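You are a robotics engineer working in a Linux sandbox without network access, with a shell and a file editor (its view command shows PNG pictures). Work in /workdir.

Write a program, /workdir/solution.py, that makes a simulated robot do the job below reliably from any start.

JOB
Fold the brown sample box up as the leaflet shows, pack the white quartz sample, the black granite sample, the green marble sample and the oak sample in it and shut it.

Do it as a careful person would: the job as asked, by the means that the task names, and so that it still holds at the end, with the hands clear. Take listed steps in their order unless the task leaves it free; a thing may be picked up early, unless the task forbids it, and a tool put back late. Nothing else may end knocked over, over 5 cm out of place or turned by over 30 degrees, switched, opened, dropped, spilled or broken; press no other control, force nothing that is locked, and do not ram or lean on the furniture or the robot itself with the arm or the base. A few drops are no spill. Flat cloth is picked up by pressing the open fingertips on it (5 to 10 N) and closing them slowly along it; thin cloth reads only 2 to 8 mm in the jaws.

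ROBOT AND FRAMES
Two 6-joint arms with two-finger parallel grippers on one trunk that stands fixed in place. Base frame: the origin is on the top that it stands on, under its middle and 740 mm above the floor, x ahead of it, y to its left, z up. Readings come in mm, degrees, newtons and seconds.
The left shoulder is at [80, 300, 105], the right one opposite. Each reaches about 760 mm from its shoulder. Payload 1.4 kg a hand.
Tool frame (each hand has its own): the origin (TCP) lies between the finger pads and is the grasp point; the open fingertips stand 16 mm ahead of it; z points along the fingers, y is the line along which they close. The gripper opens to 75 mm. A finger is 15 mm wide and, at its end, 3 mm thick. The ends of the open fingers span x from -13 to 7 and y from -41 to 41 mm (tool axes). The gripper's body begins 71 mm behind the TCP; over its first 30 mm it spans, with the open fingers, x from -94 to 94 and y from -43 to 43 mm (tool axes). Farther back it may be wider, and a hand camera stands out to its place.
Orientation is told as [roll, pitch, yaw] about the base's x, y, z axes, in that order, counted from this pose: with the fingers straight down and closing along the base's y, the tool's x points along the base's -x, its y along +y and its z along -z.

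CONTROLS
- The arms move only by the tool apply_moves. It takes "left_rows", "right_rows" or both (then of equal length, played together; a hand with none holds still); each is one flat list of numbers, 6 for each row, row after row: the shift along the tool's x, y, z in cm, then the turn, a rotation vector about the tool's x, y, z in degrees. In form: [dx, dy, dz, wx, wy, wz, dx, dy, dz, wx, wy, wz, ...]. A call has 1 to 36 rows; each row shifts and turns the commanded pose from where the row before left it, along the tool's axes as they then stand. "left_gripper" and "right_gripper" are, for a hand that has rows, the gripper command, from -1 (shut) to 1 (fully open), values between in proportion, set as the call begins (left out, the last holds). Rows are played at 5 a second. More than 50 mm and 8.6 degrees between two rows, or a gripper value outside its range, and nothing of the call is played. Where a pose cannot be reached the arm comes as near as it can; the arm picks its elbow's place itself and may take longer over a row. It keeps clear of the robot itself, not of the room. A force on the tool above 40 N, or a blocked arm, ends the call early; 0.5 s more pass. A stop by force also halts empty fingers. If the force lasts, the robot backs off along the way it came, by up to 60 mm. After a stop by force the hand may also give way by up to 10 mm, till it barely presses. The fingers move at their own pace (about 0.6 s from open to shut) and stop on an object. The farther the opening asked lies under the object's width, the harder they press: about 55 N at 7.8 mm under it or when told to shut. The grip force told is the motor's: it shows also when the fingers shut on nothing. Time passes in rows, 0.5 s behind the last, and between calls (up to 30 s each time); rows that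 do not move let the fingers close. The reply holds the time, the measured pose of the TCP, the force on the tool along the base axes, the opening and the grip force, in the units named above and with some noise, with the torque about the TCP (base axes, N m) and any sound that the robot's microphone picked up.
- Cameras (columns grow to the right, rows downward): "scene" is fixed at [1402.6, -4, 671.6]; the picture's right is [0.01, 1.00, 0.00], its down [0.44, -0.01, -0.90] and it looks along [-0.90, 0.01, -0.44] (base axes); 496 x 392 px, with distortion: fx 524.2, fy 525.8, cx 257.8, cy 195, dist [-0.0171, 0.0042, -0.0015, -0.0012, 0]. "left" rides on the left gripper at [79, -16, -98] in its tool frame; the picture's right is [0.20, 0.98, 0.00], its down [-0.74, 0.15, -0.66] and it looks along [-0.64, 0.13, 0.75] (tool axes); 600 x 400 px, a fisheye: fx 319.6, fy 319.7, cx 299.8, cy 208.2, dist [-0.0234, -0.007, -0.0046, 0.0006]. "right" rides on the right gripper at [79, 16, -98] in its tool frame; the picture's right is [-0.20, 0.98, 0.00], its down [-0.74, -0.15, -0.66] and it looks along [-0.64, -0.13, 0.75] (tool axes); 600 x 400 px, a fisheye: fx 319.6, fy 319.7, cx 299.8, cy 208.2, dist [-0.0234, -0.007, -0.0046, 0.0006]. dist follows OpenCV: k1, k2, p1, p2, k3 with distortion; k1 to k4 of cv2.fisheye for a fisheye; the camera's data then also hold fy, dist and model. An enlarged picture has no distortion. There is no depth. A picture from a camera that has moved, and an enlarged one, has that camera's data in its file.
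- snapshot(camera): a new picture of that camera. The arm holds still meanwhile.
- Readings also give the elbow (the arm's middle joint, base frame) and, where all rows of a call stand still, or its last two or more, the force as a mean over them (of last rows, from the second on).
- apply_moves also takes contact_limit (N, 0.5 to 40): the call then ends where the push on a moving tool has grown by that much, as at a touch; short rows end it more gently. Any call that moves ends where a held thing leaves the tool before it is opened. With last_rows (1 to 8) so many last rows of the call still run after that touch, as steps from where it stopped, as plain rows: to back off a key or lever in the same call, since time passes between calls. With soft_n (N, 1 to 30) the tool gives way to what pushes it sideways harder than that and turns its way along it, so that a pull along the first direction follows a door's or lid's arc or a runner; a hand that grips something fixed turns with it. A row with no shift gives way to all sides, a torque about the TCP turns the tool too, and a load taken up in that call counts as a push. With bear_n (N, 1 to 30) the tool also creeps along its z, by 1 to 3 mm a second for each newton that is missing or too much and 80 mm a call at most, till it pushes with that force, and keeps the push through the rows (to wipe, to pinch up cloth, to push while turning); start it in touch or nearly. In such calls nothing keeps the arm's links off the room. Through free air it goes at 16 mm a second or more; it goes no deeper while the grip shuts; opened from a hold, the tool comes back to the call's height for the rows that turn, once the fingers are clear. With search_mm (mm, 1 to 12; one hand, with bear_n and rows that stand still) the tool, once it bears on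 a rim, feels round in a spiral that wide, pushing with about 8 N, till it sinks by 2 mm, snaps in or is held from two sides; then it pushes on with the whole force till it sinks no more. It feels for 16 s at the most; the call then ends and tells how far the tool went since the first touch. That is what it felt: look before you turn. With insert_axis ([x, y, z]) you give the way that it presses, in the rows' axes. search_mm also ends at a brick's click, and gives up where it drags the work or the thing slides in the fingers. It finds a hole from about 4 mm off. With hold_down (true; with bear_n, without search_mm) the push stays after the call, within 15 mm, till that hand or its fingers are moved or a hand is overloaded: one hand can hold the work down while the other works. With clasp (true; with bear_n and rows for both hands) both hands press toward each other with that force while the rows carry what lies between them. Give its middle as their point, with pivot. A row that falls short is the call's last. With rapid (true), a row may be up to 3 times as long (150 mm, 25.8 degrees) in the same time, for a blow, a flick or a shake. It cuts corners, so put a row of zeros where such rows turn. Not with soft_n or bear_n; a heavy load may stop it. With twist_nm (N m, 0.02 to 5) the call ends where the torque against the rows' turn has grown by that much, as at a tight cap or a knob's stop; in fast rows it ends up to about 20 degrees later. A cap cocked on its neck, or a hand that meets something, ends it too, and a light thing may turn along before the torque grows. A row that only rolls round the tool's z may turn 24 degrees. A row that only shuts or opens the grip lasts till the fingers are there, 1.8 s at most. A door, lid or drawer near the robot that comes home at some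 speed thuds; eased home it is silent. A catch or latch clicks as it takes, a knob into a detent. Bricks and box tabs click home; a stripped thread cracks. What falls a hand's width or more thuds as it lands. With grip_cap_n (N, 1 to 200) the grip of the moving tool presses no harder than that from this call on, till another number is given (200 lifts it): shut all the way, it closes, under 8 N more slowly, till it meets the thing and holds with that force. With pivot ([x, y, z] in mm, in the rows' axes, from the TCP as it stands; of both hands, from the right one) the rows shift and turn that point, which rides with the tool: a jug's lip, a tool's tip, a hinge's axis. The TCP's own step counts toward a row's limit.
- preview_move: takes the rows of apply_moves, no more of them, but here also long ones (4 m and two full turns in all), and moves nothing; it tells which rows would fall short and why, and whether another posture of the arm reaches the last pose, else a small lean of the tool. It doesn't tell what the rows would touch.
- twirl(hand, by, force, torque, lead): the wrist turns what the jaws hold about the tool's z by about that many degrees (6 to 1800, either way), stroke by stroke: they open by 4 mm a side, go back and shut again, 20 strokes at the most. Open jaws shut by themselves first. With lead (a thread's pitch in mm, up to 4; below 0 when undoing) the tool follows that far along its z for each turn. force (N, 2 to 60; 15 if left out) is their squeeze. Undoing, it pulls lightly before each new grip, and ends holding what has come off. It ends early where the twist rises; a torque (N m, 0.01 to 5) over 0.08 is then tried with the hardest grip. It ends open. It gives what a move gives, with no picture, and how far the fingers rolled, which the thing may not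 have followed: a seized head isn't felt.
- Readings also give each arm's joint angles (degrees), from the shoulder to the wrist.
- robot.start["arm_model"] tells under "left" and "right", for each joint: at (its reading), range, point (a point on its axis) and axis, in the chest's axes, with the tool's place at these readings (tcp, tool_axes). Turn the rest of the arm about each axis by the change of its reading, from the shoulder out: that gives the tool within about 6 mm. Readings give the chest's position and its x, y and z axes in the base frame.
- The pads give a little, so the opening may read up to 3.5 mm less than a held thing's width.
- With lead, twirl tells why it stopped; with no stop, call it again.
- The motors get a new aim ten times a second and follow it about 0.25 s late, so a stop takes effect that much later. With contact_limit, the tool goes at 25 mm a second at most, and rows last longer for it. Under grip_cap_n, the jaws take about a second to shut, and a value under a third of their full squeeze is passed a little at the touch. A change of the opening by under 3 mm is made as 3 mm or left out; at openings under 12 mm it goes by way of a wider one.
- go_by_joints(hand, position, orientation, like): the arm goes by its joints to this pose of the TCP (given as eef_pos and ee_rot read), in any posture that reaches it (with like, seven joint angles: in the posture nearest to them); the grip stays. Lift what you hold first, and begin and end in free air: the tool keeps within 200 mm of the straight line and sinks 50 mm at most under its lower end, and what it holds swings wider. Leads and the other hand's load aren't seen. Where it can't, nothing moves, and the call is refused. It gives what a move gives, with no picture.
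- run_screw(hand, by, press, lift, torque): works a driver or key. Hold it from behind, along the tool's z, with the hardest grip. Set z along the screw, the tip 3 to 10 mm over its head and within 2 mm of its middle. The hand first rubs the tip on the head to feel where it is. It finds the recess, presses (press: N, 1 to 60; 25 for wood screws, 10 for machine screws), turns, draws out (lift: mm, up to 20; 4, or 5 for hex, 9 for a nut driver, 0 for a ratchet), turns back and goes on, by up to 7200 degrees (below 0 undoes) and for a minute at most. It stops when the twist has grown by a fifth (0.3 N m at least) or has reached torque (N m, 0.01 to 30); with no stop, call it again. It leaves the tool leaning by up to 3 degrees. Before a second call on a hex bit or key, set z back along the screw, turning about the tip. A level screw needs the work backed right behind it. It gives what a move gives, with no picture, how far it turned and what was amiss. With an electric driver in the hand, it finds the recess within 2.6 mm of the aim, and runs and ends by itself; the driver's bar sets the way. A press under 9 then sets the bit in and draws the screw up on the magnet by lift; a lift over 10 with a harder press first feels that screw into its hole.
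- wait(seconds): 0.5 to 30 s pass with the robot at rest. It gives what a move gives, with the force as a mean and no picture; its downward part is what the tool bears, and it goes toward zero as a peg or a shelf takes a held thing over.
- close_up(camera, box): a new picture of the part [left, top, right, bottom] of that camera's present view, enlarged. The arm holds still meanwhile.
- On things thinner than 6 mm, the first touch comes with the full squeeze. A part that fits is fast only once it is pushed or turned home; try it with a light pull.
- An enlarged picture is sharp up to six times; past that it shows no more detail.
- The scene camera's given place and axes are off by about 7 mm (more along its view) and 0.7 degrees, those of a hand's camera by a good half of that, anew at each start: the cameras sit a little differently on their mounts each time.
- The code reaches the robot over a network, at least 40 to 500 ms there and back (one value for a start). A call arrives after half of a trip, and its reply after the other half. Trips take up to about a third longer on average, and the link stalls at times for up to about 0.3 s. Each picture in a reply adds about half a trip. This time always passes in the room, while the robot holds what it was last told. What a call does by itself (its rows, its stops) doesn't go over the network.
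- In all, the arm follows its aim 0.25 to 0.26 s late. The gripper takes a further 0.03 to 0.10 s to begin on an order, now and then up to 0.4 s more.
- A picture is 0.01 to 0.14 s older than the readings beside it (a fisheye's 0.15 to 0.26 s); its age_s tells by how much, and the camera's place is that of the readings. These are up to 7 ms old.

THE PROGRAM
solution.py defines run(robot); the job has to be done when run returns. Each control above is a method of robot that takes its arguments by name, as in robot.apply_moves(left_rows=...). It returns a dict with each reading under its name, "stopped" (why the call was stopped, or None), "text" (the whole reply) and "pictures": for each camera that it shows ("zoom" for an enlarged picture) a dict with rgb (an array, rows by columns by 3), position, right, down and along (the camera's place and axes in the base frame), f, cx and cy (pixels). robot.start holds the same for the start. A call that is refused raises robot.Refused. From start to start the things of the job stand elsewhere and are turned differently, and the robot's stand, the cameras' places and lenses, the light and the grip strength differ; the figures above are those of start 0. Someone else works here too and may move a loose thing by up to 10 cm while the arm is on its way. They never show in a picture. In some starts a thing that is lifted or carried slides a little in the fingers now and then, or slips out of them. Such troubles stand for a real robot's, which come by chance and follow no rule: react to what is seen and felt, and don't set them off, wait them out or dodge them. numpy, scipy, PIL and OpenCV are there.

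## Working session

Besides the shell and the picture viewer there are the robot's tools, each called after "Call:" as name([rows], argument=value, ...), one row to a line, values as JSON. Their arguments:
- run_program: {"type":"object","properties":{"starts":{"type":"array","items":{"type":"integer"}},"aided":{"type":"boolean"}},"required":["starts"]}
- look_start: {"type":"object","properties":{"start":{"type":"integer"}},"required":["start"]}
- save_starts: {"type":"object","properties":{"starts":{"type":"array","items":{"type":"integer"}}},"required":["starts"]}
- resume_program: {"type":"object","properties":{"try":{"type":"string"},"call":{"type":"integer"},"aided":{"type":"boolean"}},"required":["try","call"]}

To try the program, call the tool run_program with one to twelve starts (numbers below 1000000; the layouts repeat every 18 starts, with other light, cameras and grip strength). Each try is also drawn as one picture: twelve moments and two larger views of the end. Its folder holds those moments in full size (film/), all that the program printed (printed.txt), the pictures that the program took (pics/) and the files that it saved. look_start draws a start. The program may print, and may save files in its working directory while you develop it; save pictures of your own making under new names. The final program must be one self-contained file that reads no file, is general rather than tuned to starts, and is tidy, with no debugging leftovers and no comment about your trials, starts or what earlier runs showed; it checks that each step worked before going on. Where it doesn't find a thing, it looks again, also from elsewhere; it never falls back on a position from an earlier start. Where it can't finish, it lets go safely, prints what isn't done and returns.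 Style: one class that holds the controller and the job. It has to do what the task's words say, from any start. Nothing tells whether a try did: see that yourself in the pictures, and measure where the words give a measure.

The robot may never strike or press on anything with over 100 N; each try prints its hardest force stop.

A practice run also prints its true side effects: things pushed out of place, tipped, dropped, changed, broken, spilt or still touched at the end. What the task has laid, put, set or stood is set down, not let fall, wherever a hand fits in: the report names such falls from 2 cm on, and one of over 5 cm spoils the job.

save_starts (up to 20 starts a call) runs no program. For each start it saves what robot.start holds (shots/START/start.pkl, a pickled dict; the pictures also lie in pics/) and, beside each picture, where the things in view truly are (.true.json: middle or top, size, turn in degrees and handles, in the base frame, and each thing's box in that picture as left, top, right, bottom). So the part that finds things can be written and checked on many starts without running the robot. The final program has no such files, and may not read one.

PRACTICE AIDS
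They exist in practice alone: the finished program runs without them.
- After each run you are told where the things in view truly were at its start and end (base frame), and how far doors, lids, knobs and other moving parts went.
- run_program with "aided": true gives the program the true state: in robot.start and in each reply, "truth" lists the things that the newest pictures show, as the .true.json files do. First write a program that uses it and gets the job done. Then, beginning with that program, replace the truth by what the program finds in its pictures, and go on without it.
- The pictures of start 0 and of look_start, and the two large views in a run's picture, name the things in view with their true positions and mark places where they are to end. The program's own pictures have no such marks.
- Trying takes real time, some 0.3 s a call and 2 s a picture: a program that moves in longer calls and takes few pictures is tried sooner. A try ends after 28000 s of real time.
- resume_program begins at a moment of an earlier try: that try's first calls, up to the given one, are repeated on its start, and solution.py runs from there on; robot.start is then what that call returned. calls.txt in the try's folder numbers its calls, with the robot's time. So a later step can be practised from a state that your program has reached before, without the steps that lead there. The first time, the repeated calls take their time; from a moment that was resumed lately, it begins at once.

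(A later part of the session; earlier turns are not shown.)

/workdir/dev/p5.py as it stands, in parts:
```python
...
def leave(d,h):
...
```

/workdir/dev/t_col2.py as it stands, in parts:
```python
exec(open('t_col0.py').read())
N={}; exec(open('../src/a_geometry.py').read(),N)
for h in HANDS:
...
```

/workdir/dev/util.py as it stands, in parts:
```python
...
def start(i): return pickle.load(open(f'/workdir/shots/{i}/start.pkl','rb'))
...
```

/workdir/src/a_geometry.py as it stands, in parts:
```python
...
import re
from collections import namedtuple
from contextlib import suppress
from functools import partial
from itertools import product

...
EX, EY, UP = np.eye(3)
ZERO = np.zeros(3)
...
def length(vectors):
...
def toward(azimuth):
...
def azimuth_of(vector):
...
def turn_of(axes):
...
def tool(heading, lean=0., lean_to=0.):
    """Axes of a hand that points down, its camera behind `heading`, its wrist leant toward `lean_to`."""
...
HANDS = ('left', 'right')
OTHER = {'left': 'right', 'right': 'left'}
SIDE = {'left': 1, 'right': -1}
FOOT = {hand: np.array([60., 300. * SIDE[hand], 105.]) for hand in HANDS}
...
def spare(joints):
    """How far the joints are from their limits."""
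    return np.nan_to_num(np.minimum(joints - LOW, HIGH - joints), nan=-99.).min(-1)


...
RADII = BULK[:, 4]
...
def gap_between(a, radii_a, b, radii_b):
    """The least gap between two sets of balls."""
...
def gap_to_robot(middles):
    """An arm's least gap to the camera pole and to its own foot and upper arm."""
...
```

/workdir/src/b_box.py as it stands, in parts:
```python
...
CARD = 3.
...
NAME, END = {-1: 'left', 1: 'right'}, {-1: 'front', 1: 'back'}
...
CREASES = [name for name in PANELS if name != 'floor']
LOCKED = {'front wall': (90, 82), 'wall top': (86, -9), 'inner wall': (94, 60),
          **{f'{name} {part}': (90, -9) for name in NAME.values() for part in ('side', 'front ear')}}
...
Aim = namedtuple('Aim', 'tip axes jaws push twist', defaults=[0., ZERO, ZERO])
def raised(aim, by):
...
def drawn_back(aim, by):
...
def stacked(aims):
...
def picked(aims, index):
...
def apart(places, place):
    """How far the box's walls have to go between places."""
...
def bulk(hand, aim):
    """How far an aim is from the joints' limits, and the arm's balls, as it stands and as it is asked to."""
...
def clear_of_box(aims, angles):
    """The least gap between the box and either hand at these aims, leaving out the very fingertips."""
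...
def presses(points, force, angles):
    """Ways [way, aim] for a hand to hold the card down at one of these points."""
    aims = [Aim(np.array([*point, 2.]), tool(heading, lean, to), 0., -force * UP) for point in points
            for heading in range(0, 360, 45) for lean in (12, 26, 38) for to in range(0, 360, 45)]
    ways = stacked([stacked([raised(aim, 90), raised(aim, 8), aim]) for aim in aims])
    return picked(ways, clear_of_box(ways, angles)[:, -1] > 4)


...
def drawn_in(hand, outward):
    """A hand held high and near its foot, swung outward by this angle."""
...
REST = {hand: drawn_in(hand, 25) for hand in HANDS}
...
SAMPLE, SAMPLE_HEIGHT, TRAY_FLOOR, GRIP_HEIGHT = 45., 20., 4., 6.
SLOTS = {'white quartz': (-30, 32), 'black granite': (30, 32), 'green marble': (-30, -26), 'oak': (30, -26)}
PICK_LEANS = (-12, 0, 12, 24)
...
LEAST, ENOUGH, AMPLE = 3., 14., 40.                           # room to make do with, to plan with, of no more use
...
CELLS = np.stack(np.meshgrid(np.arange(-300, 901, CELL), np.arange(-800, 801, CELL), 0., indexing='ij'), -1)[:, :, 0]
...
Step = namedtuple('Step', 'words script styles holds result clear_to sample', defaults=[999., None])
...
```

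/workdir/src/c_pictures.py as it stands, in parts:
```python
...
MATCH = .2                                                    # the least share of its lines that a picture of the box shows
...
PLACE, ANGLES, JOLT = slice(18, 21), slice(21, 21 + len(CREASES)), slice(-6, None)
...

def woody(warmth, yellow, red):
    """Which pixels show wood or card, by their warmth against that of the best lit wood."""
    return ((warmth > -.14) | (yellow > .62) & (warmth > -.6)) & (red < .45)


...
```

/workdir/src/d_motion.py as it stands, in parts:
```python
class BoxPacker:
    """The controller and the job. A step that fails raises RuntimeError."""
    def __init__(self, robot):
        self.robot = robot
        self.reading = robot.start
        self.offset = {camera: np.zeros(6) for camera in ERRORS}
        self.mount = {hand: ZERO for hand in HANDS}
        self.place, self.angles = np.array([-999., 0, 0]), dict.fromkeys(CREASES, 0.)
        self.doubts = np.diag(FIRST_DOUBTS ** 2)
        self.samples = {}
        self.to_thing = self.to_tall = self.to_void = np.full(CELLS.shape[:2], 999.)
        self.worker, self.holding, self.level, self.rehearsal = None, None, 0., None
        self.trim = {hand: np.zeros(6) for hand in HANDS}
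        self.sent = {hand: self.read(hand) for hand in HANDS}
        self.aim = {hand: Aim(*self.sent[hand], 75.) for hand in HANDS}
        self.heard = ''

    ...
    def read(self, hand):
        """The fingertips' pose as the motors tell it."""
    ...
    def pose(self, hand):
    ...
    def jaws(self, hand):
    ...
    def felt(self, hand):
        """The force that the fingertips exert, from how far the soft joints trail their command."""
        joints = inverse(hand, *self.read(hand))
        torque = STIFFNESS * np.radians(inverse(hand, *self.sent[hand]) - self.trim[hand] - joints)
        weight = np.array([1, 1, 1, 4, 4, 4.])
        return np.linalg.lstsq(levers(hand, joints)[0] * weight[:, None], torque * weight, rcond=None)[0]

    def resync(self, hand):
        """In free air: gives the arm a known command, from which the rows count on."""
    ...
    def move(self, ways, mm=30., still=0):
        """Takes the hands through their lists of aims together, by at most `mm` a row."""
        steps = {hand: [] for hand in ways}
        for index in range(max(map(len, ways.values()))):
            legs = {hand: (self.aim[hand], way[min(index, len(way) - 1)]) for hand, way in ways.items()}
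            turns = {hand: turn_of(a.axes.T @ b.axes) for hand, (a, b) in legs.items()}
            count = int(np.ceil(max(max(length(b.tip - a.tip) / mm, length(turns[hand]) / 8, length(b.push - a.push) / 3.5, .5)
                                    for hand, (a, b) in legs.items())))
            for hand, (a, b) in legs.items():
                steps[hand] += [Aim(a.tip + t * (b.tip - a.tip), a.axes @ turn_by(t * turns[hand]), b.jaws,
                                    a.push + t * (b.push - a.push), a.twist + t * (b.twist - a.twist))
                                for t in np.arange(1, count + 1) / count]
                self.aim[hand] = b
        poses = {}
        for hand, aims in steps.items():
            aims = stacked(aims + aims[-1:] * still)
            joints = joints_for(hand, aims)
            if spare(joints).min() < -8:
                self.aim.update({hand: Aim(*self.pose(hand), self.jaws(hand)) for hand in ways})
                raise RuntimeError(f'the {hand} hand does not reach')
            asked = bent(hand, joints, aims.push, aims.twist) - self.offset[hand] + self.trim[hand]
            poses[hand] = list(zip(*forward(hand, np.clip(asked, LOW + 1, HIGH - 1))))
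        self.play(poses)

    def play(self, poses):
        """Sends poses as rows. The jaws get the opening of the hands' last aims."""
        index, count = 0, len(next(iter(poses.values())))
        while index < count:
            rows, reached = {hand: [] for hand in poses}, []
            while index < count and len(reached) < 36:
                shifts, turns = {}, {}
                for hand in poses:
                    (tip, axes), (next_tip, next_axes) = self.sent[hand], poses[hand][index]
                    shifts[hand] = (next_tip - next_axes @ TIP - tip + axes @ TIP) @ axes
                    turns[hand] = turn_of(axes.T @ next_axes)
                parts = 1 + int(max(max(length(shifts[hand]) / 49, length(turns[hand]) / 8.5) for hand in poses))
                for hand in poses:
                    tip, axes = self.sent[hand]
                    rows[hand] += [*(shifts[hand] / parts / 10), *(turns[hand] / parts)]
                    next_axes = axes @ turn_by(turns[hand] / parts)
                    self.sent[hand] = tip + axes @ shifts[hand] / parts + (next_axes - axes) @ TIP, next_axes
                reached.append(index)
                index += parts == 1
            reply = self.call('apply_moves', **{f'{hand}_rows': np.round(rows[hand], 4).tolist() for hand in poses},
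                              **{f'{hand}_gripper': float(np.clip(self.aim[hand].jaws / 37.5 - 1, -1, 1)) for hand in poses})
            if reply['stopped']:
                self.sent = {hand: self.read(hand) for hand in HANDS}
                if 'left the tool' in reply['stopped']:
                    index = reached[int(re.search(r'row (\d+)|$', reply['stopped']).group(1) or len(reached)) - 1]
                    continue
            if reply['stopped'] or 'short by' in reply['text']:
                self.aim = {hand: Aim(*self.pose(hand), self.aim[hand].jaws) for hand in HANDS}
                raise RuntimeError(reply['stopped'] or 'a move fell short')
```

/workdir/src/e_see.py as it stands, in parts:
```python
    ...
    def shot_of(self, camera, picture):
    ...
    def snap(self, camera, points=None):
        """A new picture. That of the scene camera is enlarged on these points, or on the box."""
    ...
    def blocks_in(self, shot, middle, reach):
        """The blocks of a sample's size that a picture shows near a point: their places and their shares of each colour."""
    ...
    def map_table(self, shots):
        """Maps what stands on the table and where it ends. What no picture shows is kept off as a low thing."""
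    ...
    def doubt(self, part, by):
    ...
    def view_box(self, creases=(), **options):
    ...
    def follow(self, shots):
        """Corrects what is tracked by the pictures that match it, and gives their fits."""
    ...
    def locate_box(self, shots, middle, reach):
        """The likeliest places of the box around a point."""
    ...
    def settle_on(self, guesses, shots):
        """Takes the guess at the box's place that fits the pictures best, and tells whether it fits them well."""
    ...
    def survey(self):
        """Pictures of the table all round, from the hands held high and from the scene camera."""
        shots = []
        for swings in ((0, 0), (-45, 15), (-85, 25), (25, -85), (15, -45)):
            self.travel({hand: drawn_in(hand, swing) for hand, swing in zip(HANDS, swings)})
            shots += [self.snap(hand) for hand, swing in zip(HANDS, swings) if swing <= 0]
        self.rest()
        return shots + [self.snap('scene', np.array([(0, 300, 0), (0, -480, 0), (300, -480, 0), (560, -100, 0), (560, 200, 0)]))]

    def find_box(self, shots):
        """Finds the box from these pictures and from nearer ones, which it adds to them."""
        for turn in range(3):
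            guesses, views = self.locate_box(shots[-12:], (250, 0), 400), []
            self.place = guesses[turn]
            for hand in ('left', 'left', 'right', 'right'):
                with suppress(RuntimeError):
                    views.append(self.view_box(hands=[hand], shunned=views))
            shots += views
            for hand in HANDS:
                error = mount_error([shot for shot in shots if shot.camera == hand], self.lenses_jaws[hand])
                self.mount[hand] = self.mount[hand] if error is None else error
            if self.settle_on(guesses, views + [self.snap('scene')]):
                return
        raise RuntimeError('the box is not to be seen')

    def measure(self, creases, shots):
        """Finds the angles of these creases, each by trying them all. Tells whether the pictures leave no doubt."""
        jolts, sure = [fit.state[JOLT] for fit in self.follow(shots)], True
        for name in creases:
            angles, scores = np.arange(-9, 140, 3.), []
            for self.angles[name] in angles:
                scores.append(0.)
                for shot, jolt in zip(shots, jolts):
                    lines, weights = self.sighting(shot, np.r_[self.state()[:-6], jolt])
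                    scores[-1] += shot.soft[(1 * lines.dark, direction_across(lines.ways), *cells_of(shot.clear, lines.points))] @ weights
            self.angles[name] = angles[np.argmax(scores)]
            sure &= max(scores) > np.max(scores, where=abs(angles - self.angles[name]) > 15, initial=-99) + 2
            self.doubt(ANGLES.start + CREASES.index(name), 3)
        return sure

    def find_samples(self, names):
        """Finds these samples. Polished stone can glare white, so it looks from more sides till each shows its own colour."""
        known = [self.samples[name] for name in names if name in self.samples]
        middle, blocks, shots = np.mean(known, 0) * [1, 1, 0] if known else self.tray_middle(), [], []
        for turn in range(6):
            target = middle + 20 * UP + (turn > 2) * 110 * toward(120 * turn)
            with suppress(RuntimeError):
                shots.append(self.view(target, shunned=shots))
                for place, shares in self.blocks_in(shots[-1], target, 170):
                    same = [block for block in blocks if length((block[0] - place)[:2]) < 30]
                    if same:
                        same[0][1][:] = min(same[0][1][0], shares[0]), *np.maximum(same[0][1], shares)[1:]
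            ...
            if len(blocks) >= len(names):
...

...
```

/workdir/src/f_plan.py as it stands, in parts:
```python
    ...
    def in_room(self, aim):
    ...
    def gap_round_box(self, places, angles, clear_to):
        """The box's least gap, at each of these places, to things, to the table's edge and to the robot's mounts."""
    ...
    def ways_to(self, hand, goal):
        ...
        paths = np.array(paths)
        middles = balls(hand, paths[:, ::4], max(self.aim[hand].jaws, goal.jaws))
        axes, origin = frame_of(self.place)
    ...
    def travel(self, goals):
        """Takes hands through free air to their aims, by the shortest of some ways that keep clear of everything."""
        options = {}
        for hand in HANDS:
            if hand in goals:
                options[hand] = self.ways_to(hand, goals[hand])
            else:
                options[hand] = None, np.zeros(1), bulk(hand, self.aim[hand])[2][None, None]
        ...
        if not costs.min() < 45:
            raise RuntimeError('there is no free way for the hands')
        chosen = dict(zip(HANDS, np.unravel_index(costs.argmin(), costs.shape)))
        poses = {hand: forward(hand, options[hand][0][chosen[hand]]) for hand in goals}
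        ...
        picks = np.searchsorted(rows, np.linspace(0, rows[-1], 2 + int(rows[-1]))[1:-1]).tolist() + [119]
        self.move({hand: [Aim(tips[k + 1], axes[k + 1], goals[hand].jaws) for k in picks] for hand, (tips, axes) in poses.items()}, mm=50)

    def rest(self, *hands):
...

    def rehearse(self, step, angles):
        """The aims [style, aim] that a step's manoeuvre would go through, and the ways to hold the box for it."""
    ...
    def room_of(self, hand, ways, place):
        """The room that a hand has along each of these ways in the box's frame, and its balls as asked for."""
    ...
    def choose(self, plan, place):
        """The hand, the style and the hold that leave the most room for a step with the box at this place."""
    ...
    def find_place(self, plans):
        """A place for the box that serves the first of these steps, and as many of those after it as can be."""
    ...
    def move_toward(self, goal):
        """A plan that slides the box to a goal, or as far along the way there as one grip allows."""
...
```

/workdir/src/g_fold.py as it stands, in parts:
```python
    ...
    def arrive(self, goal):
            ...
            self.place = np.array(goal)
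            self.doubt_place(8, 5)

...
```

View /workdir/pics/tmp.png

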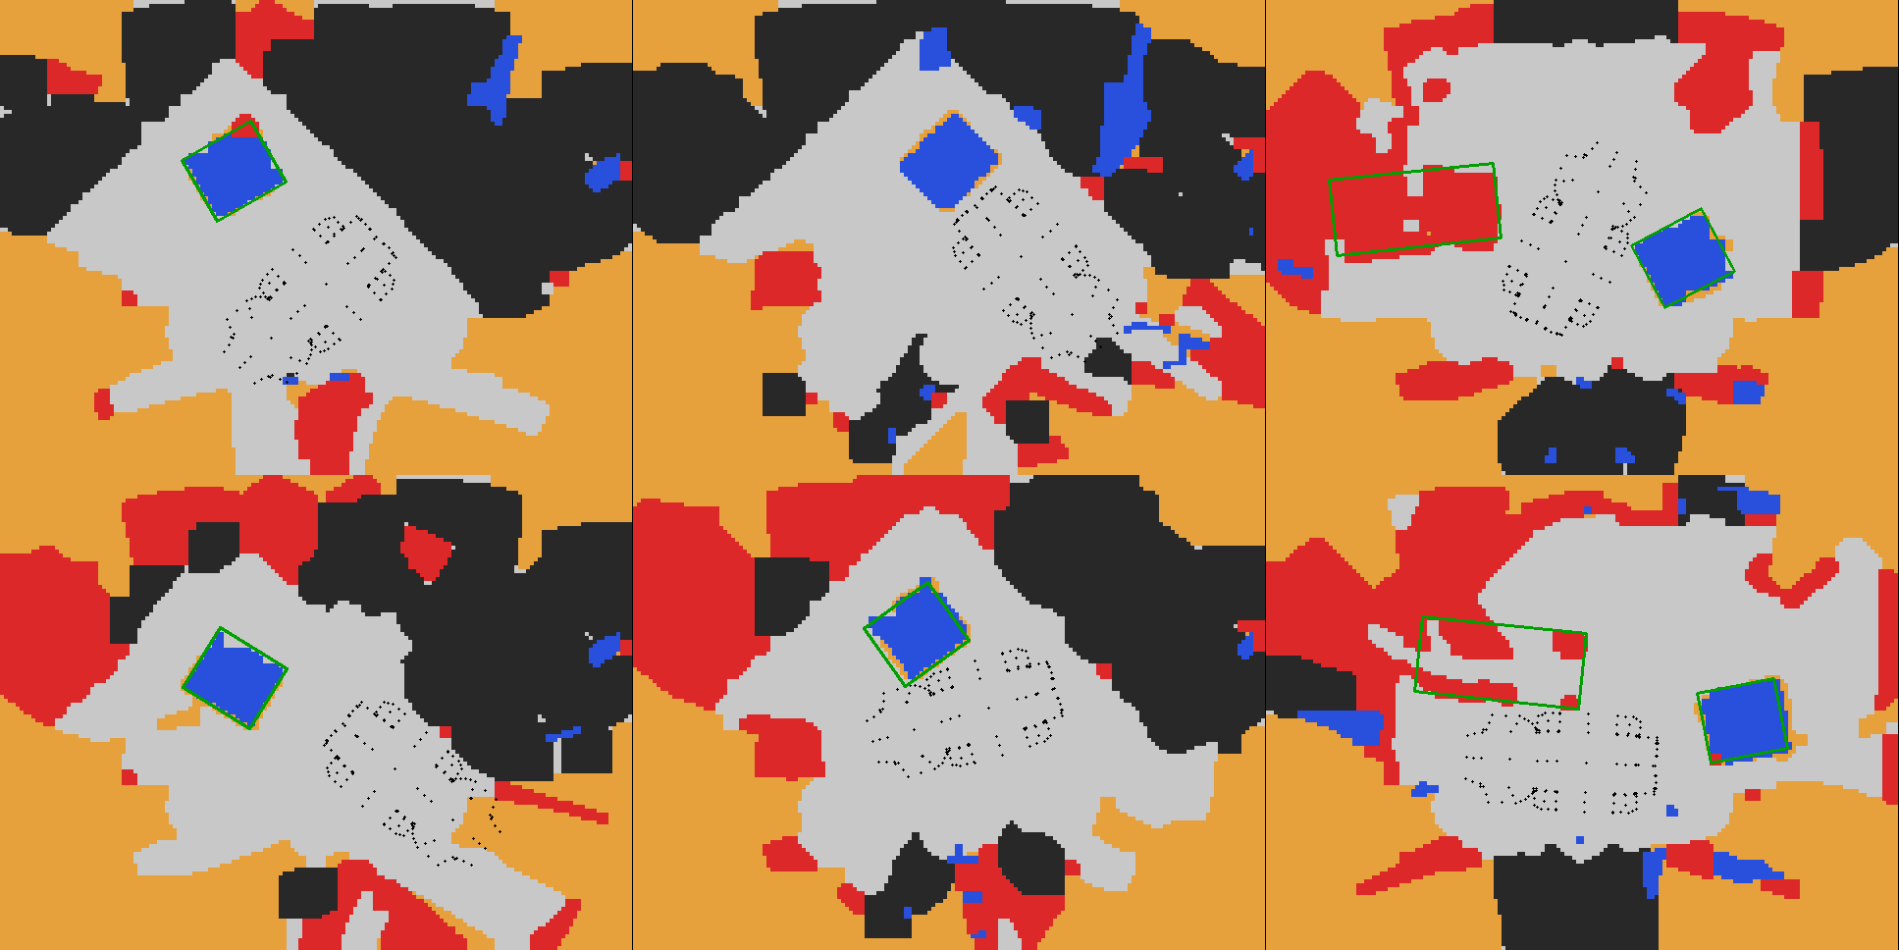

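```bash
cd /workdir; cat dev/t_chain.py; cat dev/e30.py; cat dev/e27.py; sed -n 1,40p dev/y.py | cut -c1-260
```

```text
exec(open('/workdir/dev/off.py').read())
for n in eval('['+sys.argv[1]+']'):
    d=packer(n); truth_map(d,n); P,a=plans(d,d.folding_steps()); d.angles=a; s=f'{n:2d} '; T=0
    try: P+=plans(d,[d.packing_step(k,a) for k in SLOTS]+d.shutting_steps()[:1])[0]
    except RuntimeError as e: print(n,e); continue
    for i,p in enumerate(P):
        d.angles=p.angles; r=min(d.choose(p,d.place).room,d.gap_round_box(d.place[None],p.angles,p.step.clear_to)[0])
        if r<LEAST:
            t=time.time()
            try:
                goal=d.find_place(P[i:8] if i<8 else P[i:])
                for k in range(8):
                    d.place=d.move_toward(goal).step.script.args[0]; s+='>'
                    if apart(d.place,goal)<1: break
                else: s+='STUCK'
            except RuntimeError as e: s+=f' !!{e} at {d.place} step {i}!!'; d.place=goal
            T+=time.time()-t; s+='(%d,%d,%d)'%tuple(d.place)
        c=d.choose(p,d.place); s+=' %s%d'%((c.hand or '?')[0],min(c.room,d.gap_round_box(d.place[None],p.angles,p.step.clear_to)[0]))
    print(s,'%.0fs'%T,flush=True)
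def shut(s,head=180,lean=40,d=105):
    be=s.angles['back wall']
    def P(be,la,n=-2,push=ZERO,d=d,ln=None):
        o,S,N=s.lid_frame(be,la); ln=np.interp(be+la,[100,160],[lean,25]) if ln is None else ln
        return Aim(o+S*d+N*n,tool(head,ln,90),0.,push)
    s.work(P(be,0,-5,d=185)); s.work(P(be,0,-22,d=160),P(be,0,-14,d=135)); s.rep('under')
    s.work(P(60,0,-6,d=125),P(75,0,d=120),P(90,0,d=118),mm=20); s.rep('up')
    for a,b in ((0,30),(30,50),(50,70)):
        s.work(*[P(90,t,push=-UP*t/70) for t in np.linspace(a,b,3)[1:]],mm=12); s.rep('shut')
    return P
Y.shut=shut
def tuck(s,P,A,B):
    def F(la,ph,e,push,R,X,back=0):
        o,S,N=s.lid_frame(90,la); c,n=cos_sin(ph); f=S*c+N*n; m=-S*n+N*c
        return Aim(o+S*(FLAP_CREASE-LID_CREASE)+f*e-m*(4+back)+X*EX,R,0.,m*push)
    other=balls(A,s.joints(A),0.); best=[]
    for hd,ln,to,X in product(range(0,360,45),(35,50),(-90,-60,-120),(-30,0,30)):
        R=tool(hd,ln,to); way=[F(70,60,28,0,R,X,25),F(70,60,28,0,R,X),F(70,80,28,2,R,X),F(70,106,28,3.5,R,X),F(78,104,22,4,R,X),F(78,104,16,0,R,X,30)]
        r,m,k=bulk(B,s.in_room(stacked(way))); Bx,o=frame_of(s.place)
        g=gap_to_box((m[3,:FIRST_FINGER+0]-o)@Bx,RADII[:FIRST_FINGER],dict(s.angles,**{'back wall':90,'lid':70,'lid flap':100}))
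        g2=gap_to_box((m[3,FIRST_FINGER+2:]-o)@Bx,RADII[FIRST_FINGER+2:],dict(s.angles,**{'back wall':90,'lid':70,'lid flap':100}))
        best.append((min(3*r.min(),s.gap_to_things(m).min(),gap_between(k,RADII,other,RADII).min(),g,g2*6+10),hd,ln,to,X,way))
    room,*st,way=max(best,key=lambda b:b[0]); print('TUCK',room,st); way=[s.in_room(a) for a in way]
    s.travel(B,way[0]); s.zoom((0,0,50),130); s.rep('ready',A,B)
    for a in way[1:4]: s.move({B:[a]},mm=8); s.rep('tuck',A,B)
    s.zoom((0,0,50),130)
    s.move({B:[way[4]],A:[s.in_room(P(90,78,push=-2*UP))]},mm=6); s.rep('down',A,B); s.zoom((0,0,50),130)
    s.move({B:[way[5]],A:[s.in_room(P(90,80,push=-2*UP))]},mm=10); s.rep('out',A,B)
    s.move({B:[raised(drawn_back(way[5],30),20)]})
    for la,f in ((85,3),(90,4),(90,8)): s.work(P(90,la,push=-f*UP-EY),mm=8); s.rep('press')
    s.work(P(90,90),raised(P(90,90),30),raised(P(90,90),60),mm=10); s.zoom((0,0,50),130); s.rep('off'); s.pause(10); s.zoom((0,0,50),130); s.rep('later')

def push_wing(s,sx,head,lean,to,wait=2):
    R=tool(head,lean,90-90*sx+to)
    def P(d,n,push=ZERO): return Aim(np.array([sx*(WING_CREASE+d),205,n]),R,0.,push)
    s.work(raised(P(38,24),45)); s.work(P(38,22)); s.work(P(10,25),P(-5,27,-2*sx*EX),P(-20,22,-2*sx*EX-2*UP),mm=8); s.rep('push')
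    s.work(P(-27,7,-6*UP),mm=6); s.rep('push'); s.pause(wait)
    s.work(P(-15,30),P(10,60),mm=12); s.rep('off')
Y.push_wing=push_wing
def run(robot):
    d=Y(robot); d.hide=('LFE','RFE','IW','WT','FW','LBE','RBE')
    for sx in (-1,1):
        d.angles['back wall']=0; H=d.presses([(-sx*40,200),(-sx*40,150),(0,135),(-sx*40,110)],leans=(0,20,35)); d.look()
        d.do(d.push_wing,[dict(sx=sx,head=h,lean=l,to=0) for h in (0,90,180,270) for l in (0,15,25)],H,hands=["right"]); print(d.lasthold)
    d.do(d.shift_box,[dict(w,to=(385,-50,115)) for w in WALL_STYLES]); fake(d,(385,-50,115))
    d.do(d.raise_back,WALL_STYLES); fake(d,back_wall=40)
    d.do(d.shift_box,[dict(w,to=(375,-25,145)) for w in WALL_STYLES]); fake(d,(375,-25,145)); d.zoom(); d.look(); d.mark('raised')
    for n,p in zip(('white quartz sample','black granite sample','green marble sample','oak sample'),((-30,30),(30,30),(-30,-22),(30,-22))): d.pack(n,p)
    d.rest(); d.zoom(); d.look(); d.mark('packed')
    close(d)
def close(d):
    room,_,h,st,aims=d.choose(d.shut,[dict(lean=l) for l in (36,45)],None); print(room,h,st); d.worker=h
    d.travel(h,d.in_room(Aim(*(f[0] for f in aims)))); P=d.shut(**st); d.zoom((0,0,50),130); d.look(); d.mark('ajar'); fake(d,back_wall=90,lid=70)
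    if d.angles['lid']>60: tuck(d,P,h,OTHER[h])
def shut(s,head=180,lean=40,d=105):
    be=s.angles['back wall']
    def P(be,la,n=-2,push=ZERO,d=d,ln=None):
        o,S,N=s.lid_frame(be,la); ln=np.interp(be+la,[100,160],[lean,25]) if ln is None else ln
        return Aim(o+S*d+N*n,tool(head,ln,90),0.,push)
    s.work(P(be,0,-5,d=185)); s.work(P(be,0,-22,d=160),P(be,0,-14,d=135)); s.rep('under')
    s.work(P(60,0,-6,d=125),P(75,0,d=120),P(90,0,d=118),mm=20); s.rep('up')
    for a,b in ((0,30),(30,50),(50,70)):
        s.work(*[P(90,t,push=-UP*t/70) for t in np.linspace(a,b,3)[1:]],mm=12); s.rep('shut')
    return P
Y.shut=shut
def tuck(s,P,A,B):
    def F(la,ph,e,push,R,X,back=0):
        o,S,N=s.lid_frame(90,la); c,n=cos_sin(ph); f=S*c+N*n; m=-S*n+N*c
        return Aim(o+S*(FLAP_CREASE-LID_CREASE)+f*e-m*(4+back)+X*EX,R,0.,m*push)
    other=balls(A,s.joints(A),0.); best=[]
    for hd,ln,to,X in product(range(0,360,45),(35,50),(-90,-60,-120),(-30,0,30)):
        R=tool(hd,ln,to); way=[F(70,60,28,0,R,X,25),F(70,60,28,0,R,X),F(70,80,28,2,R,X),F(70,106,28,3.5,R,X),F(78,104,22,4,R,X),F(78,104,16,0,R,X,30)]
        r,m,k=bulk(B,s.in_room(stacked(way))); Bx,o=frame_of(s.place)
        g=gap_to_box((m[3,:FIRST_FINGER+0]-o)@Bx,RADII[:FIRST_FINGER],dict(s.angles,**{'back wall':90,'lid':70,'lid flap':100}))
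        g2=gap_to_box((m[3,FIRST_FINGER+2:]-o)@Bx,RADII[FIRST_FINGER+2:],dict(s.angles,**{'back wall':90,'lid':70,'lid flap':100}))
        best.append((min(3*r.min(),s.gap_to_things(m).min(),gap_between(k,RADII,other,RADII).min(),g,g2*6+10),hd,ln,to,X,way))
    room,*st,way=max(best,key=lambda b:b[0]); print('TUCK',room,st); way=[s.in_room(a) for a in way]
    s.travel(B,way[0]); s.zoom((0,0,50),130); s.rep('ready',A,B)
    for a in way[1:4]: s.move({B:[a]},mm=8); s.rep('tuck',A,B)
    s.zoom((0,0,50),130)
    s.move({B:[way[4]],A:[s.in_room(P(90,78,push=-2*UP))]},mm=6); s.rep('down',A,B); s.zoom((0,0,50),130)
    s.move({B:[way[5]],A:[s.in_room(P(90,80,push=-2*UP))]},mm=10); s.rep('out',A,B)
    s.move({B:[raised(drawn_back(way[5],30),20)]})
    for la,f in ((85,3),(90,4),(90,8)): s.work(P(90,la,push=-f*UP-EY),mm=8); s.rep('press')
    s.work(P(90,90),raised(P(90,90),30),raised(P(90,90),60),mm=10); s.zoom((0,0,50),130); s.rep('off'); s.pause(10); s.zoom((0,0,50),130); s.rep('later')
def run(robot):
    d=Y(robot); d.hide=('LFE','RFE','IW','WT','FW','LBE','RBE')
    for sx in (-1,1):
        d.do(d.push_wing,[dict(sx=sx,head=h,lean=l) for h in (0,90,180,270) for l in (0,15)],d.presses([(0,-45),(0,-10)],leans=(0,30)))
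    d.do(d.shift_box,[dict(w,to=(385,-50,115)) for w in WALL_STYLES]); fake(d,(385,-50,115))
    d.do(d.raise_back,WALL_STYLES); fake(d,back_wall=40)
    d.do(d.shift_box,[dict(w,to=(380,-25,145)) for w in WALL_STYLES]); fake(d,(380,-25,145)); d.zoom(); d.look(); d.mark('raised')
    for n,p in zip(('white quartz sample','black granite sample','green marble sample','oak sample'),((-30,30),(30,30),(-30,-22),(30,-22))): d.pack(n,p)
    d.rest(); d.zoom(); d.look(); d.mark('packed')
    close(d)
def close(d):
    room,_,h,st,aims=d.choose(d.shut,[dict(lean=l) for l in (36,45)],None); print(room,h,st); d.worker=h
    d.travel(h,d.in_room(Aim(*(f[0] for f in aims)))); P=d.shut(**st); d.zoom((0,0,50),130); d.look(); d.mark('ajar'); fake(d,back_wall=90,lid=70)
    tuck(d,P,h,OTHER[h])
def scan(robot):
    d=Y(robot)
    for place in ((403,-26,145),(380,-25,145),(360,-25,145),(380,-10,150),(360,-30,120)):
        print(place,[(lambda r:(round(r[0]),r[2],r[3]))(d.choose(d.push_wing,[dict(sx=sx,head=h,lean=l) for h in (0,90,180,270) for l in (0,15)],d.presses([(0,-45),(0,-10)],leans=(0,30)),place=place)) for sx in (-1,1)])
def why(robot):
    d=Y(robot); print(d.angles)
    for h in (0,90,180,270):
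        aims=d.rehearse(d.push_wing,dict(sx=-1,head=h,lean=0)); a=carried(aims,*frame_of((380,-25,145))); r,b,k=bulk('right',a)
        print(h,r,gap_to_robot(b),a.tip[0],inverse('right',a.tip,a.axes)[0])
def why(robot):
    d=Y(robot); H=d.presses([(0,-45),(0,-10)],leans=(0,30)); print(len(H.tip))
    for h in (180,270):
        aims=d.rehearse(d.push_wing,dict(sx=-1,head=h,lean=0)); fr=frame_of((380,-25,145)); a=carried(aims,*fr); r,b,k=bulk('right',a)
        r2,b2,k2=bulk('left',carried(H,*fr)); g=np.array([gap_between(k[:,7:],RADII[7:],x[7:],RADII[7:]).min() for x in k2]); ok=r2>0
        print(h,ok.sum(),np.sort(g[ok])[-5:],np.sort(r2)[-5:],d.room_for((380,-25,145),'right',aims,H)[0],gap_to_robot(k),inverse('right',a.tip,a.axes)[:,3],bent('right',inverse('right',a.tip,a.axes),a.push,a.twist)[:,3])

STATE=None
import pickle
np.set_printoptions(precision=1,suppress=True,linewidth=200)
class Y(BoxPacker):
    hide=()
    def __init__(s,robot):
        BoxPacker.__init__(s,robot); s.things={}; s.ncall=0; s.rehearsal=None; s.holding=None; s.obstacles=np.zeros((0,4))
        s.offset={'left':np.array([-1.1,0.9,-0.9,0.3,2.5,0.2]),'right':np.array([-1.6,1.4,-1.0,1.9,0.3,-2.6])}
        if STATE:
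            st=pickle.loads(bytes.fromhex(STATE)); s.__dict__.update(st); s.aim={h:Aim(a[0],a[1],s.jaws(h)) if len(a)==4 else Aim(*a) for h,a in s.aim.items()}
        s.truth(robot.start); s.look()
    def travel(s,h,g=None): BoxPacker.travel(s,h if g is None else {h:g})
    def truth(s,r):
        t=r.get('truth')
        if t:
            for x in (t['things'] if isinstance(t, dict) else t): s.things[x['name'].replace('brown sample box', '').strip() or 'box'] = x
    def call(s,control,**k):
        r=BoxPacker.call(s,control,**k); s.ncall+=1; s.truth(r)
        if r.get('stopped'): print('STOPPED',r['stopped'])
        if 'short by' in r['text']: print([l for l in r['text'].split('\n') if 'short' in l])
        return r
    def look(s):
        b=s.things['box']; s.place=np.array([*b['centre'][:2],b['yaw']],float); s.angles={k:s.things.get(k,{'now':0})['now'] for k in CREASES}
    def mark(s,tag):
        if s.rehearsal is not None: return
        print('MARK',tag,s.ncall)
        open(f'state_{s.ncall}.txt','w').write(pickle.dumps({'aim':{h:tuple(a) for h,a in s.aim.items()},**{k:getattr(s,k) for k in ('sent','things','scene','ncall')}}).hex())
    def zoom(s,P=(0,60,50),half=200):
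        if s.rehearsal is not None: return
        B,b=frame_of(s.place); c=s.scene; d=b+B@P-c['position']; z=d@c['along']; u=c['cx']+c['f']*(d@c['right'])/z; v=c['cy']+c['f']*(d@c['down'])/z; k=half*c['f']/z
        return s.call('close_up',camera='scene',box=[float(max(0,u-k)),float(max(0,v-k*.79)),float(min(496,u+k)),float(min(392,v+k*.79))])
    def rep(s,tag,*hands):
        if s.rehearsal is not None: return
        b=s.things['box']; B,o=frame_of(s.place)
        ab=lambda k:''.join(w[0] for w in k.split()).upper() if k not in('lid','lid flap') else k[-4:].strip()
        f=lambda v:','.join(f'{x:.0f}' for x in v)
        print(f"{tag:7s}",*[f"{h[0]} {f((s.pose(h)[0]-o)@B)} e{f((s.pose(h)[0]-s.aim[h].tip)@B)} F{f(s.felt(h)@B)} op{s.jaws(h):.0f} |" for h in hands or [s.worker]],' '.join(f"{ab(k)}={v['now']:.0f}" for k,v in s.things.items() if 'now' in v and abs(v['now'])
    def presses(s,points,force=12,leans=(0,25,40)):
        H=stacked([Aim(np.array([*p,2.]),tool(hd,ln,to),0.,-force*UP) for p in points for hd in range(0,360,45) for ln in leans for to in range(0,360,45 if ln else 360)])
```

```bash
cd /workdir; ls runs/060_start3 runs/060_start3/pics | head -60; cat runs/060_start3/calls.txt | head -12 | cut -c1-200; cat runs/060_start3/pics/$(ls runs/060_start3/pics | grep json | sed -n 4p) | head -c 1500; echo; du -sh runs; df -h /workdir | tail -1; cat dev/util.py | head -40
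```

```text
runs/060_start3:
calls.txt
film
film.png
log.pkl
pics
printed.txt
solution.py

runs/060_start3/pics:
000_left.json
000_left.png
000_right.json
000_right.png
000_scene.json
000_scene.png
001_zoom.json
001_zoom.png
005_left.json
005_left.png
006_right.json
006_right.png
009_left.json
009_left.png
012_right.json
012_right.png
017_left.json
017_left.png
021_left.json
021_left.png
025_left.json
025_left.png
030_right.json
030_right.png
034_right.json
034_right.png
038_right.json
038_right.png
1 0.2 s close_up
2 1.4 s go_by_joints
3 2.5 s go_by_joints
4 4.3 s apply_moves
5 4.6 s snapshot
6 5.0 s snapshot
7 7.6 s apply_moves
8 7.9 s snapshot
9 10.9 s apply_moves
10 11.2 s snapshot
11 14.3 s apply_moves
12 18.3 s apply_moves
{"position": [-91.5, -1140.3, 546.4], "right": [0.9607, -0.2774, 0.0], "down": [-0.1254, -0.4344, -0.892], "along": [0.2475, 0.8569, -0.4521], "f": 984.1, "cx": 239.5, "cy": 138.0, "age_s": 0.045}
530M	runs
/dev/vda        252G  2.0G   80G   3% /
import numpy as np, cv2, json, pickle
def project(cam,P):
    P=np.asarray(P,float); d=P-np.asarray(cam['position'])
    x=d@np.asarray(cam['right']); y=d@np.asarray(cam['down']); z=d@np.asarray(cam['along'])
    f=cam['f']; fy=cam.get('fy',f); m=cam.get('model')
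    if m=='fisheye':
        r=np.hypot(x,y)+1e-9; t=np.arctan2(r,z); k=cam['dist']; t2=t*t
        td=t*(1+t2*(k[0]+t2*(k[1]+t2*(k[2]+t2*k[3])))); a=x/r*td; b=y/r*td
        bad=t>1.25
    else:
        zz=np.maximum(z,1e-3); a=x/zz; b=y/zz; bad=(z<=1)|(a*a+b*b>2)
        if m=='radial':
            k=cam['dist']; r2=a*a+b*b; s=1+r2*(k[0]+r2*(k[1]+r2*k[4]))
            a,b=a*s+2*k[2]*a*b+k[3]*(r2+2*a*a), b*s+k[2]*(r2+2*b*b)+2*k[3]*a*b
    u=np.where(bad,-1e4,cam['cx']+f*a); v=np.where(bad,-1e4,cam['cy']+fy*b)
    return np.stack([u,v],-1)
def warp(cam,P):
    uv=project(cam,P).astype(np.float32)
    return cv2.remap(cam['rgb'],uv[...,0],uv[...,1],cv2.INTER_CUBIC)
def start(i): return pickle.load(open(f'/workdir/shots/{i}/start.pkl','rb'))
def truth(i):
    th={}
    for c in ['scene','left','right']:
        for t in json.load(open(f'/workdir/shots/{i}/pics/000_{c}.true.json'))['things']: th[t['name']]=t
    return th
def loadpic(path):
    from PIL import Image
    c=json.load(open(path[:-4]+'.json')); c['rgb']=np.array(Image.open(path).convert('RGB')); return c
```

```bash
cd /workdir; cp -r src /tmp/src_0610; python3 - <<'EOF'
import re
def sub(f,a,b,n=1):
    s=open(f).read(); assert s.count(a)>=1,(f,a); open(f,'w').write(s.replace(a,b) if n==0 else s.replace(a,b,n))
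sub('src/a_geometry.py',"from collections import namedtuple","from collections import Counter, namedtuple")
sub('src/a_geometry.py',"from itertools import product","from itertools import islice, product")
sub('src/b_box.py',"stacked([raised(aim, 90), raised(aim, 8), aim])","stacked([raised(aim, 90), raised(aim, 8), raised(aim, -2), aim])")
sub('src/d_motion.py',"""        self.samples = {}
""","""        self.samples, self.packed, self.carrying = {}, [], None
        self.lenses, self.tray = {}, np.zeros(CELLS.shape[:2], bool)
""")
sub('src/d_motion.py',"        self.trim = {hand: np.zeros(6) for hand in HANDS}\n","")
sub('src/d_motion.py'," - self.trim[hand] - joints"," - joints")
sub('src/d_motion.py'," + self.trim[hand]","")
sub('src/d_motion.py',"if 'left the tool' in reply['stopped']:","if 'left the tool' in reply['stopped'] and not self.carrying:")
sub('src/g_fold.py',"self.doubt_place(8, 5)","self.doubt(PLACE, (8, 8, 5))")
sub('src/e_see.py',"self.lenses_jaws[hand]","self.robot.start[f'{hand}_opening']")
sub('src/e_see.py',"self.travel({hand: drawn_in(hand, swing) for hand, swing in zip(HANDS, swings)})","self.go_to({hand: drawn_in(hand, swing) for hand, swing in zip(HANDS, swings)})")
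sub('src/e_see.py',"        self.rest()\n","        self.go_to({})\n")
sub('src/f_plan.py',"max(self.aim[hand].jaws, goal.jaws))","max(self.jaws(hand), goal.jaws))")
sub('src/f_plan.py','''that keep clear of everything."""
        options = {}
''','''that keep clear of everything.
        Tells whether there was one."""
        options, goals = {}, {hand: goal for hand, goal in goals.items() if length(goal.tip - self.aim[hand].tip) > .1}
        if not goals:
            return True
''')
sub('src/f_plan.py',"            raise RuntimeError('there is no free way for the hands')\n","            return False\n")
s=open('src/f_plan.py').read()
a=s.index("        self.move({hand: [Aim(tips[k + 1]"); b=s.index("    def rehearse")
s=s[:a]+'''        self.move({hand: [Aim(tips[k + 1], axes[k + 1], goals[hand].jaws) for k in picks[:-1]] + [goals[hand]]
                   for hand, (tips, axes) in poses.items()}, mm=50, still=2)
        return True

    def go_to(self, goals):
        """Takes hands to their aims. One that has none, and does not hold the box, goes to its rest."""
        rests = {hand: REST[hand]._replace(jaws=self.aim[hand].jaws) for hand in HANDS if not self.holding or hand == self.worker}
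        if not self.travel({**rests, **goals}):
            for hand in 2 * list(rests):
                self.travel({hand: rests[hand]})
            if not self.travel(goals):
                raise RuntimeError('there is no free way for the hands')

'''+s[b:]
open('src/f_plan.py','w').write(s)
EOF
cat > src/h_job.py <<'EOF'

    # -------------------------------------------------------------------------------- the steps

    def folding_steps(self, angles):
        def both(*choices):
            return {hand: list(product(*choices)) for hand in HANDS}

        flips = both((1, -1))
        for sign, name in NAME.items():
            yield Step(f'fold the {name} side up', partial(self.fold_side, sign), flips,
                       partial(presses, [(-25 * sign, 0)], 15), {f'{name} side': (77, 66)}, 130)
        for (sign, name), (end, which) in product(NAME.items(), END.items()):
            yield Step(f'fold the {name} {which} ear in', partial(self.fold_ear, sign, end), flips,
                       partial(presses, [(-35 * sign, -20 * end)], 12), {f'{name} {which} ear': (78, 62) if end < 0 else (95, 84)}, 130)
        on_floor = partial(presses, [(0, 25)], 15)
        yield Step('fold the front wall up', self.raise_front, flips, on_floor, {'front wall': (45, 25)}, 130)
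        yield Step('lock the front wall', self.lock_front, flips, on_floor, LOCKED, 130)
        on_floor, rolls = partial(presses, [(0, -40), (0, -5)], 12), []
        for sign, name in NAME.items():
            rolls.append(Step(f'bend the {name} wing', partial(self.roll_wing, sign), both((0, 15, 30)), on_floor, {f'{name} lid wing': (70, 55)}))
        rolls.append(Step('bend the flap', self.roll_flap, both((1, -1), (0, 20)), on_floor, {'lid flap': (58, 40), 'back wall': (22, -9)}))
        if not all(is_done(step, angles) for step in rolls):
            yield Step('fold the back wall up', self.raise_back, both((1, -1), (20, 35, 50)), None, {'back wall': (38, 25)})
        yield from rolls
        for sign, name in NAME.items():
            yield Step(f'set the {name} wing', partial(self.press_wing, sign), both((0, 90, 180, 270), (0, 15, 25)),
                       lambda angles, sign=sign: presses([(-40 * sign, 112)], 12, {**angles, 'back wall': 0, 'lid': 0}),
                       {f'{name} lid wing': (98, 88), 'back wall': (15, -9)})

    def grip_on(self, name, hand, lean):
        """The best grip on a sample with this hand, for putting it down at this lean, and the room that it has."""
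        x, y, yaw = self.samples[name]
        turns = list(product((0, 12), yaw + np.arange(0, 360, 90)))
        grips = [Aim(np.array([x, y, TRAY_FLOOR + GRIP_HEIGHT]), tool(turn, lean + more, turn + 180), 62.) for more, turn in turns]
        rooms = self.room_of(hand, stacked([stacked([raised(grip, 40), raised(grip, 70)]) for grip in grips]), ZERO)[0]
        reach, middles, _ = bulk(hand, stacked(grips))
        others = np.array([(*place[:2], TRAY_FLOOR) for other, place in self.samples.items() if other != name] + [999 * UP])
        rooms = np.min([rooms, 3 * reach, gap_to_robot(middles), 2 * gap_between(middles, RADII, others, np.full(len(others), 26)) + 5], 0)
        best = np.argmax(rooms.clip(max=ENOUGH) + rooms / 10 - np.array(turns)[:, 0] / 2)
        return rooms[best], grips[best]

    def packing_steps(self, angles):
        for name in [name for name in SLOTS if name not in self.packed]:
            styles = {}
            for hand, lean in product(HANDS, PICK_LEANS):
                if self.grip_on(name, hand, lean)[0] > LEAST:
                    for heading in (0, 90, 180, 270):
                        if clear_of_box(Aim(np.array([*SLOTS[name], CARD + GRIP_HEIGHT]), tool(heading, lean, heading + 180), 54.), angles) > 1:
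                            styles.setdefault(hand, []).append((heading, lean))
            if not styles:
                raise RuntimeError(f'no hand reaches the {name} sample')
            yield Step(f'pack the {name} sample', partial(self.put_in, SLOTS[name]), styles, None, {}, 999, name)

    def shutting_steps(self, angles):
        styles = [(heading, to, 90 + to) for heading in range(0, 360, 45) for to in (-60, -90, -120)]
        ajar = {**angles, 'back wall': 90, 'lid': 70, 'lid flap': 100}
        step = Step('shut the lid', self.shut_lid, {'left': styles}, None, {'back wall': (90, 80), 'lid': (88, 80), 'lid flap': (90, -9)})
        gaps = clear_of_box(self.rehearse(step, ajar).aims['left'], ajar)[:, 3]
        styles = [style for style, gap in zip(styles, gaps) if gap > 0]
        yield step._replace(styles={hand: styles for hand in HANDS}, holds=lid_lifts)
        yield Step('press the lid home', self.press_lid, {hand: [(1,), (-1,)] for hand in HANDS}, None, {'lid': (90, 88)})

    def plans_left(self):
        """The steps still to do, each planned for the angles that those before it will leave."""
        angles = self.angles
        for steps in (self.folding_steps, self.packing_steps, self.shutting_steps):
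            for step in steps(angles):
                if step.sample or not is_done(step, angles):
                    yield self.rehearse(step, angles)
                    angles = after(step, angles)

    # -------------------------------------------------------------------------------- the job

    def get_ready(self):
        """Draws the hands in, and finds the box, the samples and what else is on the table."""
        self.lenses = {camera: self.shot_of(camera, picture) for camera, picture in self.reading['pictures'].items()}
        for hand in HANDS:
            self.resync(hand)
        self.move({hand: [drawn_in(hand, SIDE[hand] * azimuth_of(self.aim[hand].tip - FOOT[hand]))] for hand in HANDS})
        shots = [self.lenses[hand] for hand in HANDS] + self.survey()
        self.map_table(shots)
        self.find_box(shots)
        self.map_table(shots + self.find_samples(list(SLOTS)))

    def make_room(self, plan):
        """Slides the box to where the hands can do this step, unless they can where it is."""
        goal = None
        for _ in range(10):
            if min(self.choose(plan, self.place).room, self.gap_round_box(self.place[None], plan.angles, plan.step.clear_to)[0]) >= LEAST:
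                if goal is None or apart(goal, self.place) < 25:
                    return
            if goal is None:
                plans = list(self.plans_left())
                goal = self.find_place([later for later in plans if later.step.clear_to == plan.step.clear_to])
            self.carry_out(self.move_toward(goal))
            self.inspect([])
        raise RuntimeError('the box does not get to its place')

    def box_has_stayed(self, *cameras):
        place = self.place
        self.track([self.snap(camera) for camera in cameras])
        return apart(self.place, place) < 15

    def fetch(self, name, hand, lean):
        """Picks a sample up, after a look at it from just above."""
        for _ in range(3):
            grip = self.grip_on(name, hand, lean)[1]
            self.go_to({hand: raised(grip, 70)})
            blocks = self.blocks_in(self.snap(hand), grip.tip, 24)
            if not blocks or not looks_like(blocks[0][1], name, self.packed):
                self.find_samples([name for name in SLOTS if name not in self.packed])
                raise RuntimeError(f'the {name} sample is not where it was')
            self.samples[name] = blocks[0][0]
            grip, hover = self.grip_on(name, hand, lean)[1], grip
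            if length(grip.tip - hover.tip) < 10 and length(turn_of(grip.axes.T @ hover.axes)) < 20:
                break
        self.move({hand: [raised(grip, 30), raised(grip, 10), grip]}, mm=15)
        self.move({hand: [grip._replace(jaws=0.)]}, still=4)
        self.carrying = name
        self.move({hand: [raised(grip, 62)._replace(jaws=0.)]}, mm=20)
        if abs(self.jaws(hand) - SAMPLE) > 5:
            raise RuntimeError(f'the {name} sample is not in the hand')

    def carry_out(self, plan):
        """Does a step with the hands that have the most room for it. They look before they touch the box."""
        choice = self.choose(plan, self.place)
        if not choice.hand:
            raise RuntimeError(f'there is no room to {plan.step.words}')
        self.worker, self.level, helper = choice.hand, 0., OTHER[choice.hand]
        if plan.step.sample:
            self.fetch(plan.step.sample, self.worker, choice.style[1])
        if choice.hold:
            hold = [picked(choice.hold, index) for index in range(len(choice.hold.tip))]
            self.go_to({helper: self.in_room(hold[0])})
            if not self.box_has_stayed('scene', helper):
                raise RuntimeError('the box has been moved')
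            self.move({helper: [self.in_room(aim) for aim in hold[1:]]}, mm=20)
            self.holding = self.aim[helper]
            if plan.step.holds is lid_lifts:
                self.angles = {**self.angles, 'back wall': 90, 'lid': 70}
        self.go_to({self.worker: self.in_room(picked(choice.aims, 0))})
        if not self.box_has_stayed('scene', self.worker):
            raise RuntimeError('the box has been moved')
        plan.step.script(*choice.style)
        if self.holding:
            hold, self.holding = self.holding, None
            self.move({helper: [raised(hold, 0), raised(hold, 70)]})

    def back_off(self):
        """After a mishap: eases the hands, frees them from the card and takes them up."""
        self.holding, eased = None, {hand: Aim(*self.pose(hand), self.aim[hand].jaws) for hand in HANDS}
        low = {hand: aim if self.carrying else aim._replace(jaws=max(aim.jaws, 24)) for hand, aim in eased.items() if aim.tip[2] < 150}
        for hand, aim in low.items():
            with suppress(RuntimeError):
                self.move({hand: [aim]}, still=2)
                self.move({hand: [raised(drawn_back(aim, 25), 10), raised(drawn_back(aim, 40), max(20, 60 - aim.tip[2]))]}, mm=15)

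    def attempt(self, plan):
        step, before = plan.step, self.angles
        try:
            self.make_room(plan)
            self.carry_out(plan)
        except RuntimeError as trouble:
            print(f'Trying to {step.words}: {trouble}.')
            self.back_off()
        else:
            self.angles = after(step, self.angles)
        self.inspect([name for name, (_, least) in step.result.items() if least > 0])
        if step.sample:
            self.check_packed(step.sample)
        elif not is_done(step, self.angles) and len(step.result) > 1:
            self.angles = {**before, **{name: self.angles[name] for name, (_, least) in step.result.items() if least > 0}}
            self.inspect(list(step.result))

    def check_packed(self, name):
        self.carrying = None
        self.packed.append(name)
        del self.samples[name]

    def run(self):
        tries, words = Counter(), 'find the box and the samples'
        try:
            self.get_ready()
            while plan := next(self.plans_left(), None):
                words = plan.step.words
                tries[words] += 1
                if tries[words] > 4:
                    raise RuntimeError('it has been tried four times')
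                self.attempt(plan)
        except (RuntimeError, self.robot.Refused) as trouble:
            print(f'Not done: could not {words} or go on from there, since {trouble}.')
            self.back_off()
        with suppress(RuntimeError):
            self.go_to({})


def run(robot):
    BoxPacker(robot).run()
EOF
cat >> src/b_box.py <<'EOF'


def is_done(step, angles):
    return all(angles[name] >= least for name, (_, least) in step.result.items())


def after(step, angles):
    return {**angles, **{name: angle for name, (angle, _) in step.result.items()}}
EOF
python3 - <<'EOF'
def sub(f,a,b,n=1):
    s=open(f).read(); assert s.count(a)>=1,(f,a); open(f,'w').write(s.replace(a,b) if n==0 else s.replace(a,b,n))
sub('/workdir/src/c_pictures.py','''def woody(''','''def looks_like(shares, name, packed):
    """Whether a block with these shares of each colour can be this sample."""
    shares = {other: share for other, share in zip(SLOTS, shares) if other not in packed}
    return max(shares.values()) <= max(shares[name], .2)


def woody(''')
sub('/workdir/src/e_see.py','''    def find_samples(''','''    def track(self, shots):
        """Follows the box in these pictures. Where they do not show it as they should, it is sought around its place."""
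        fits = [fit for fit in self.follow(shots) if fit.shown > 40]
        if fits and min(fit.match for fit in fits) < MATCH:
            shots = shots + [self.snap('scene', self.place * [1, 1, 0] + 380 * toward(np.arange(0, 360, 45)))]
            self.settle_on([self.place] + self.locate_box(shots, self.place, 130), shots)

    def inspect(self, creases):
        """Measures where the box is and how these creases stand."""
        self.doubt(PLACE, (3, 3, 2))
        self.doubt([ANGLES.start + CREASES.index(name) for name in creases], 6)
        self.angles, shots = dict(self.angles), []
        for turn in range(3):
            shots.append(self.view_box(creases, shunned=shots[1:]))
            if not turn:
                shots.insert(0, self.snap('scene'))
                self.track(shots)
            if self.measure(creases, shots):
                break

    def find_samples(''')
sub('/workdir/src/e_see.py',"""            self.angles[name] = angles[np.argmax(scores)]""","""            self.angles[name] = angles[np.argmax(scores)]""")
EOF
grep -n "clear_to" src/*.py
```

```text
src/b_box.py:247:Step = namedtuple('Step', 'words script styles holds result clear_to sample', defaults=[999., None])
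src/f_plan.py:16:    def gap_round_box(self, places, angles, clear_to):
src/f_plan.py:22:        high = placed[:, (flat[:, 1] < clear_to) | (points[:, 2] > 5), None, :2]
src/f_plan.py:171:            bounds = np.minimum(bounds, self.gap_round_box(places[kept], plan.angles, plan.step.clear_to))
src/h_job.py:89:            if min(self.choose(plan, self.place).room, self.gap_round_box(self.place[None], plan.angles, plan.step.clear_to)[0]) >= LEAST:
src/h_job.py:94:                goal = self.find_place([later for later in plans if later.step.clear_to == plan.step.clear_to])
```

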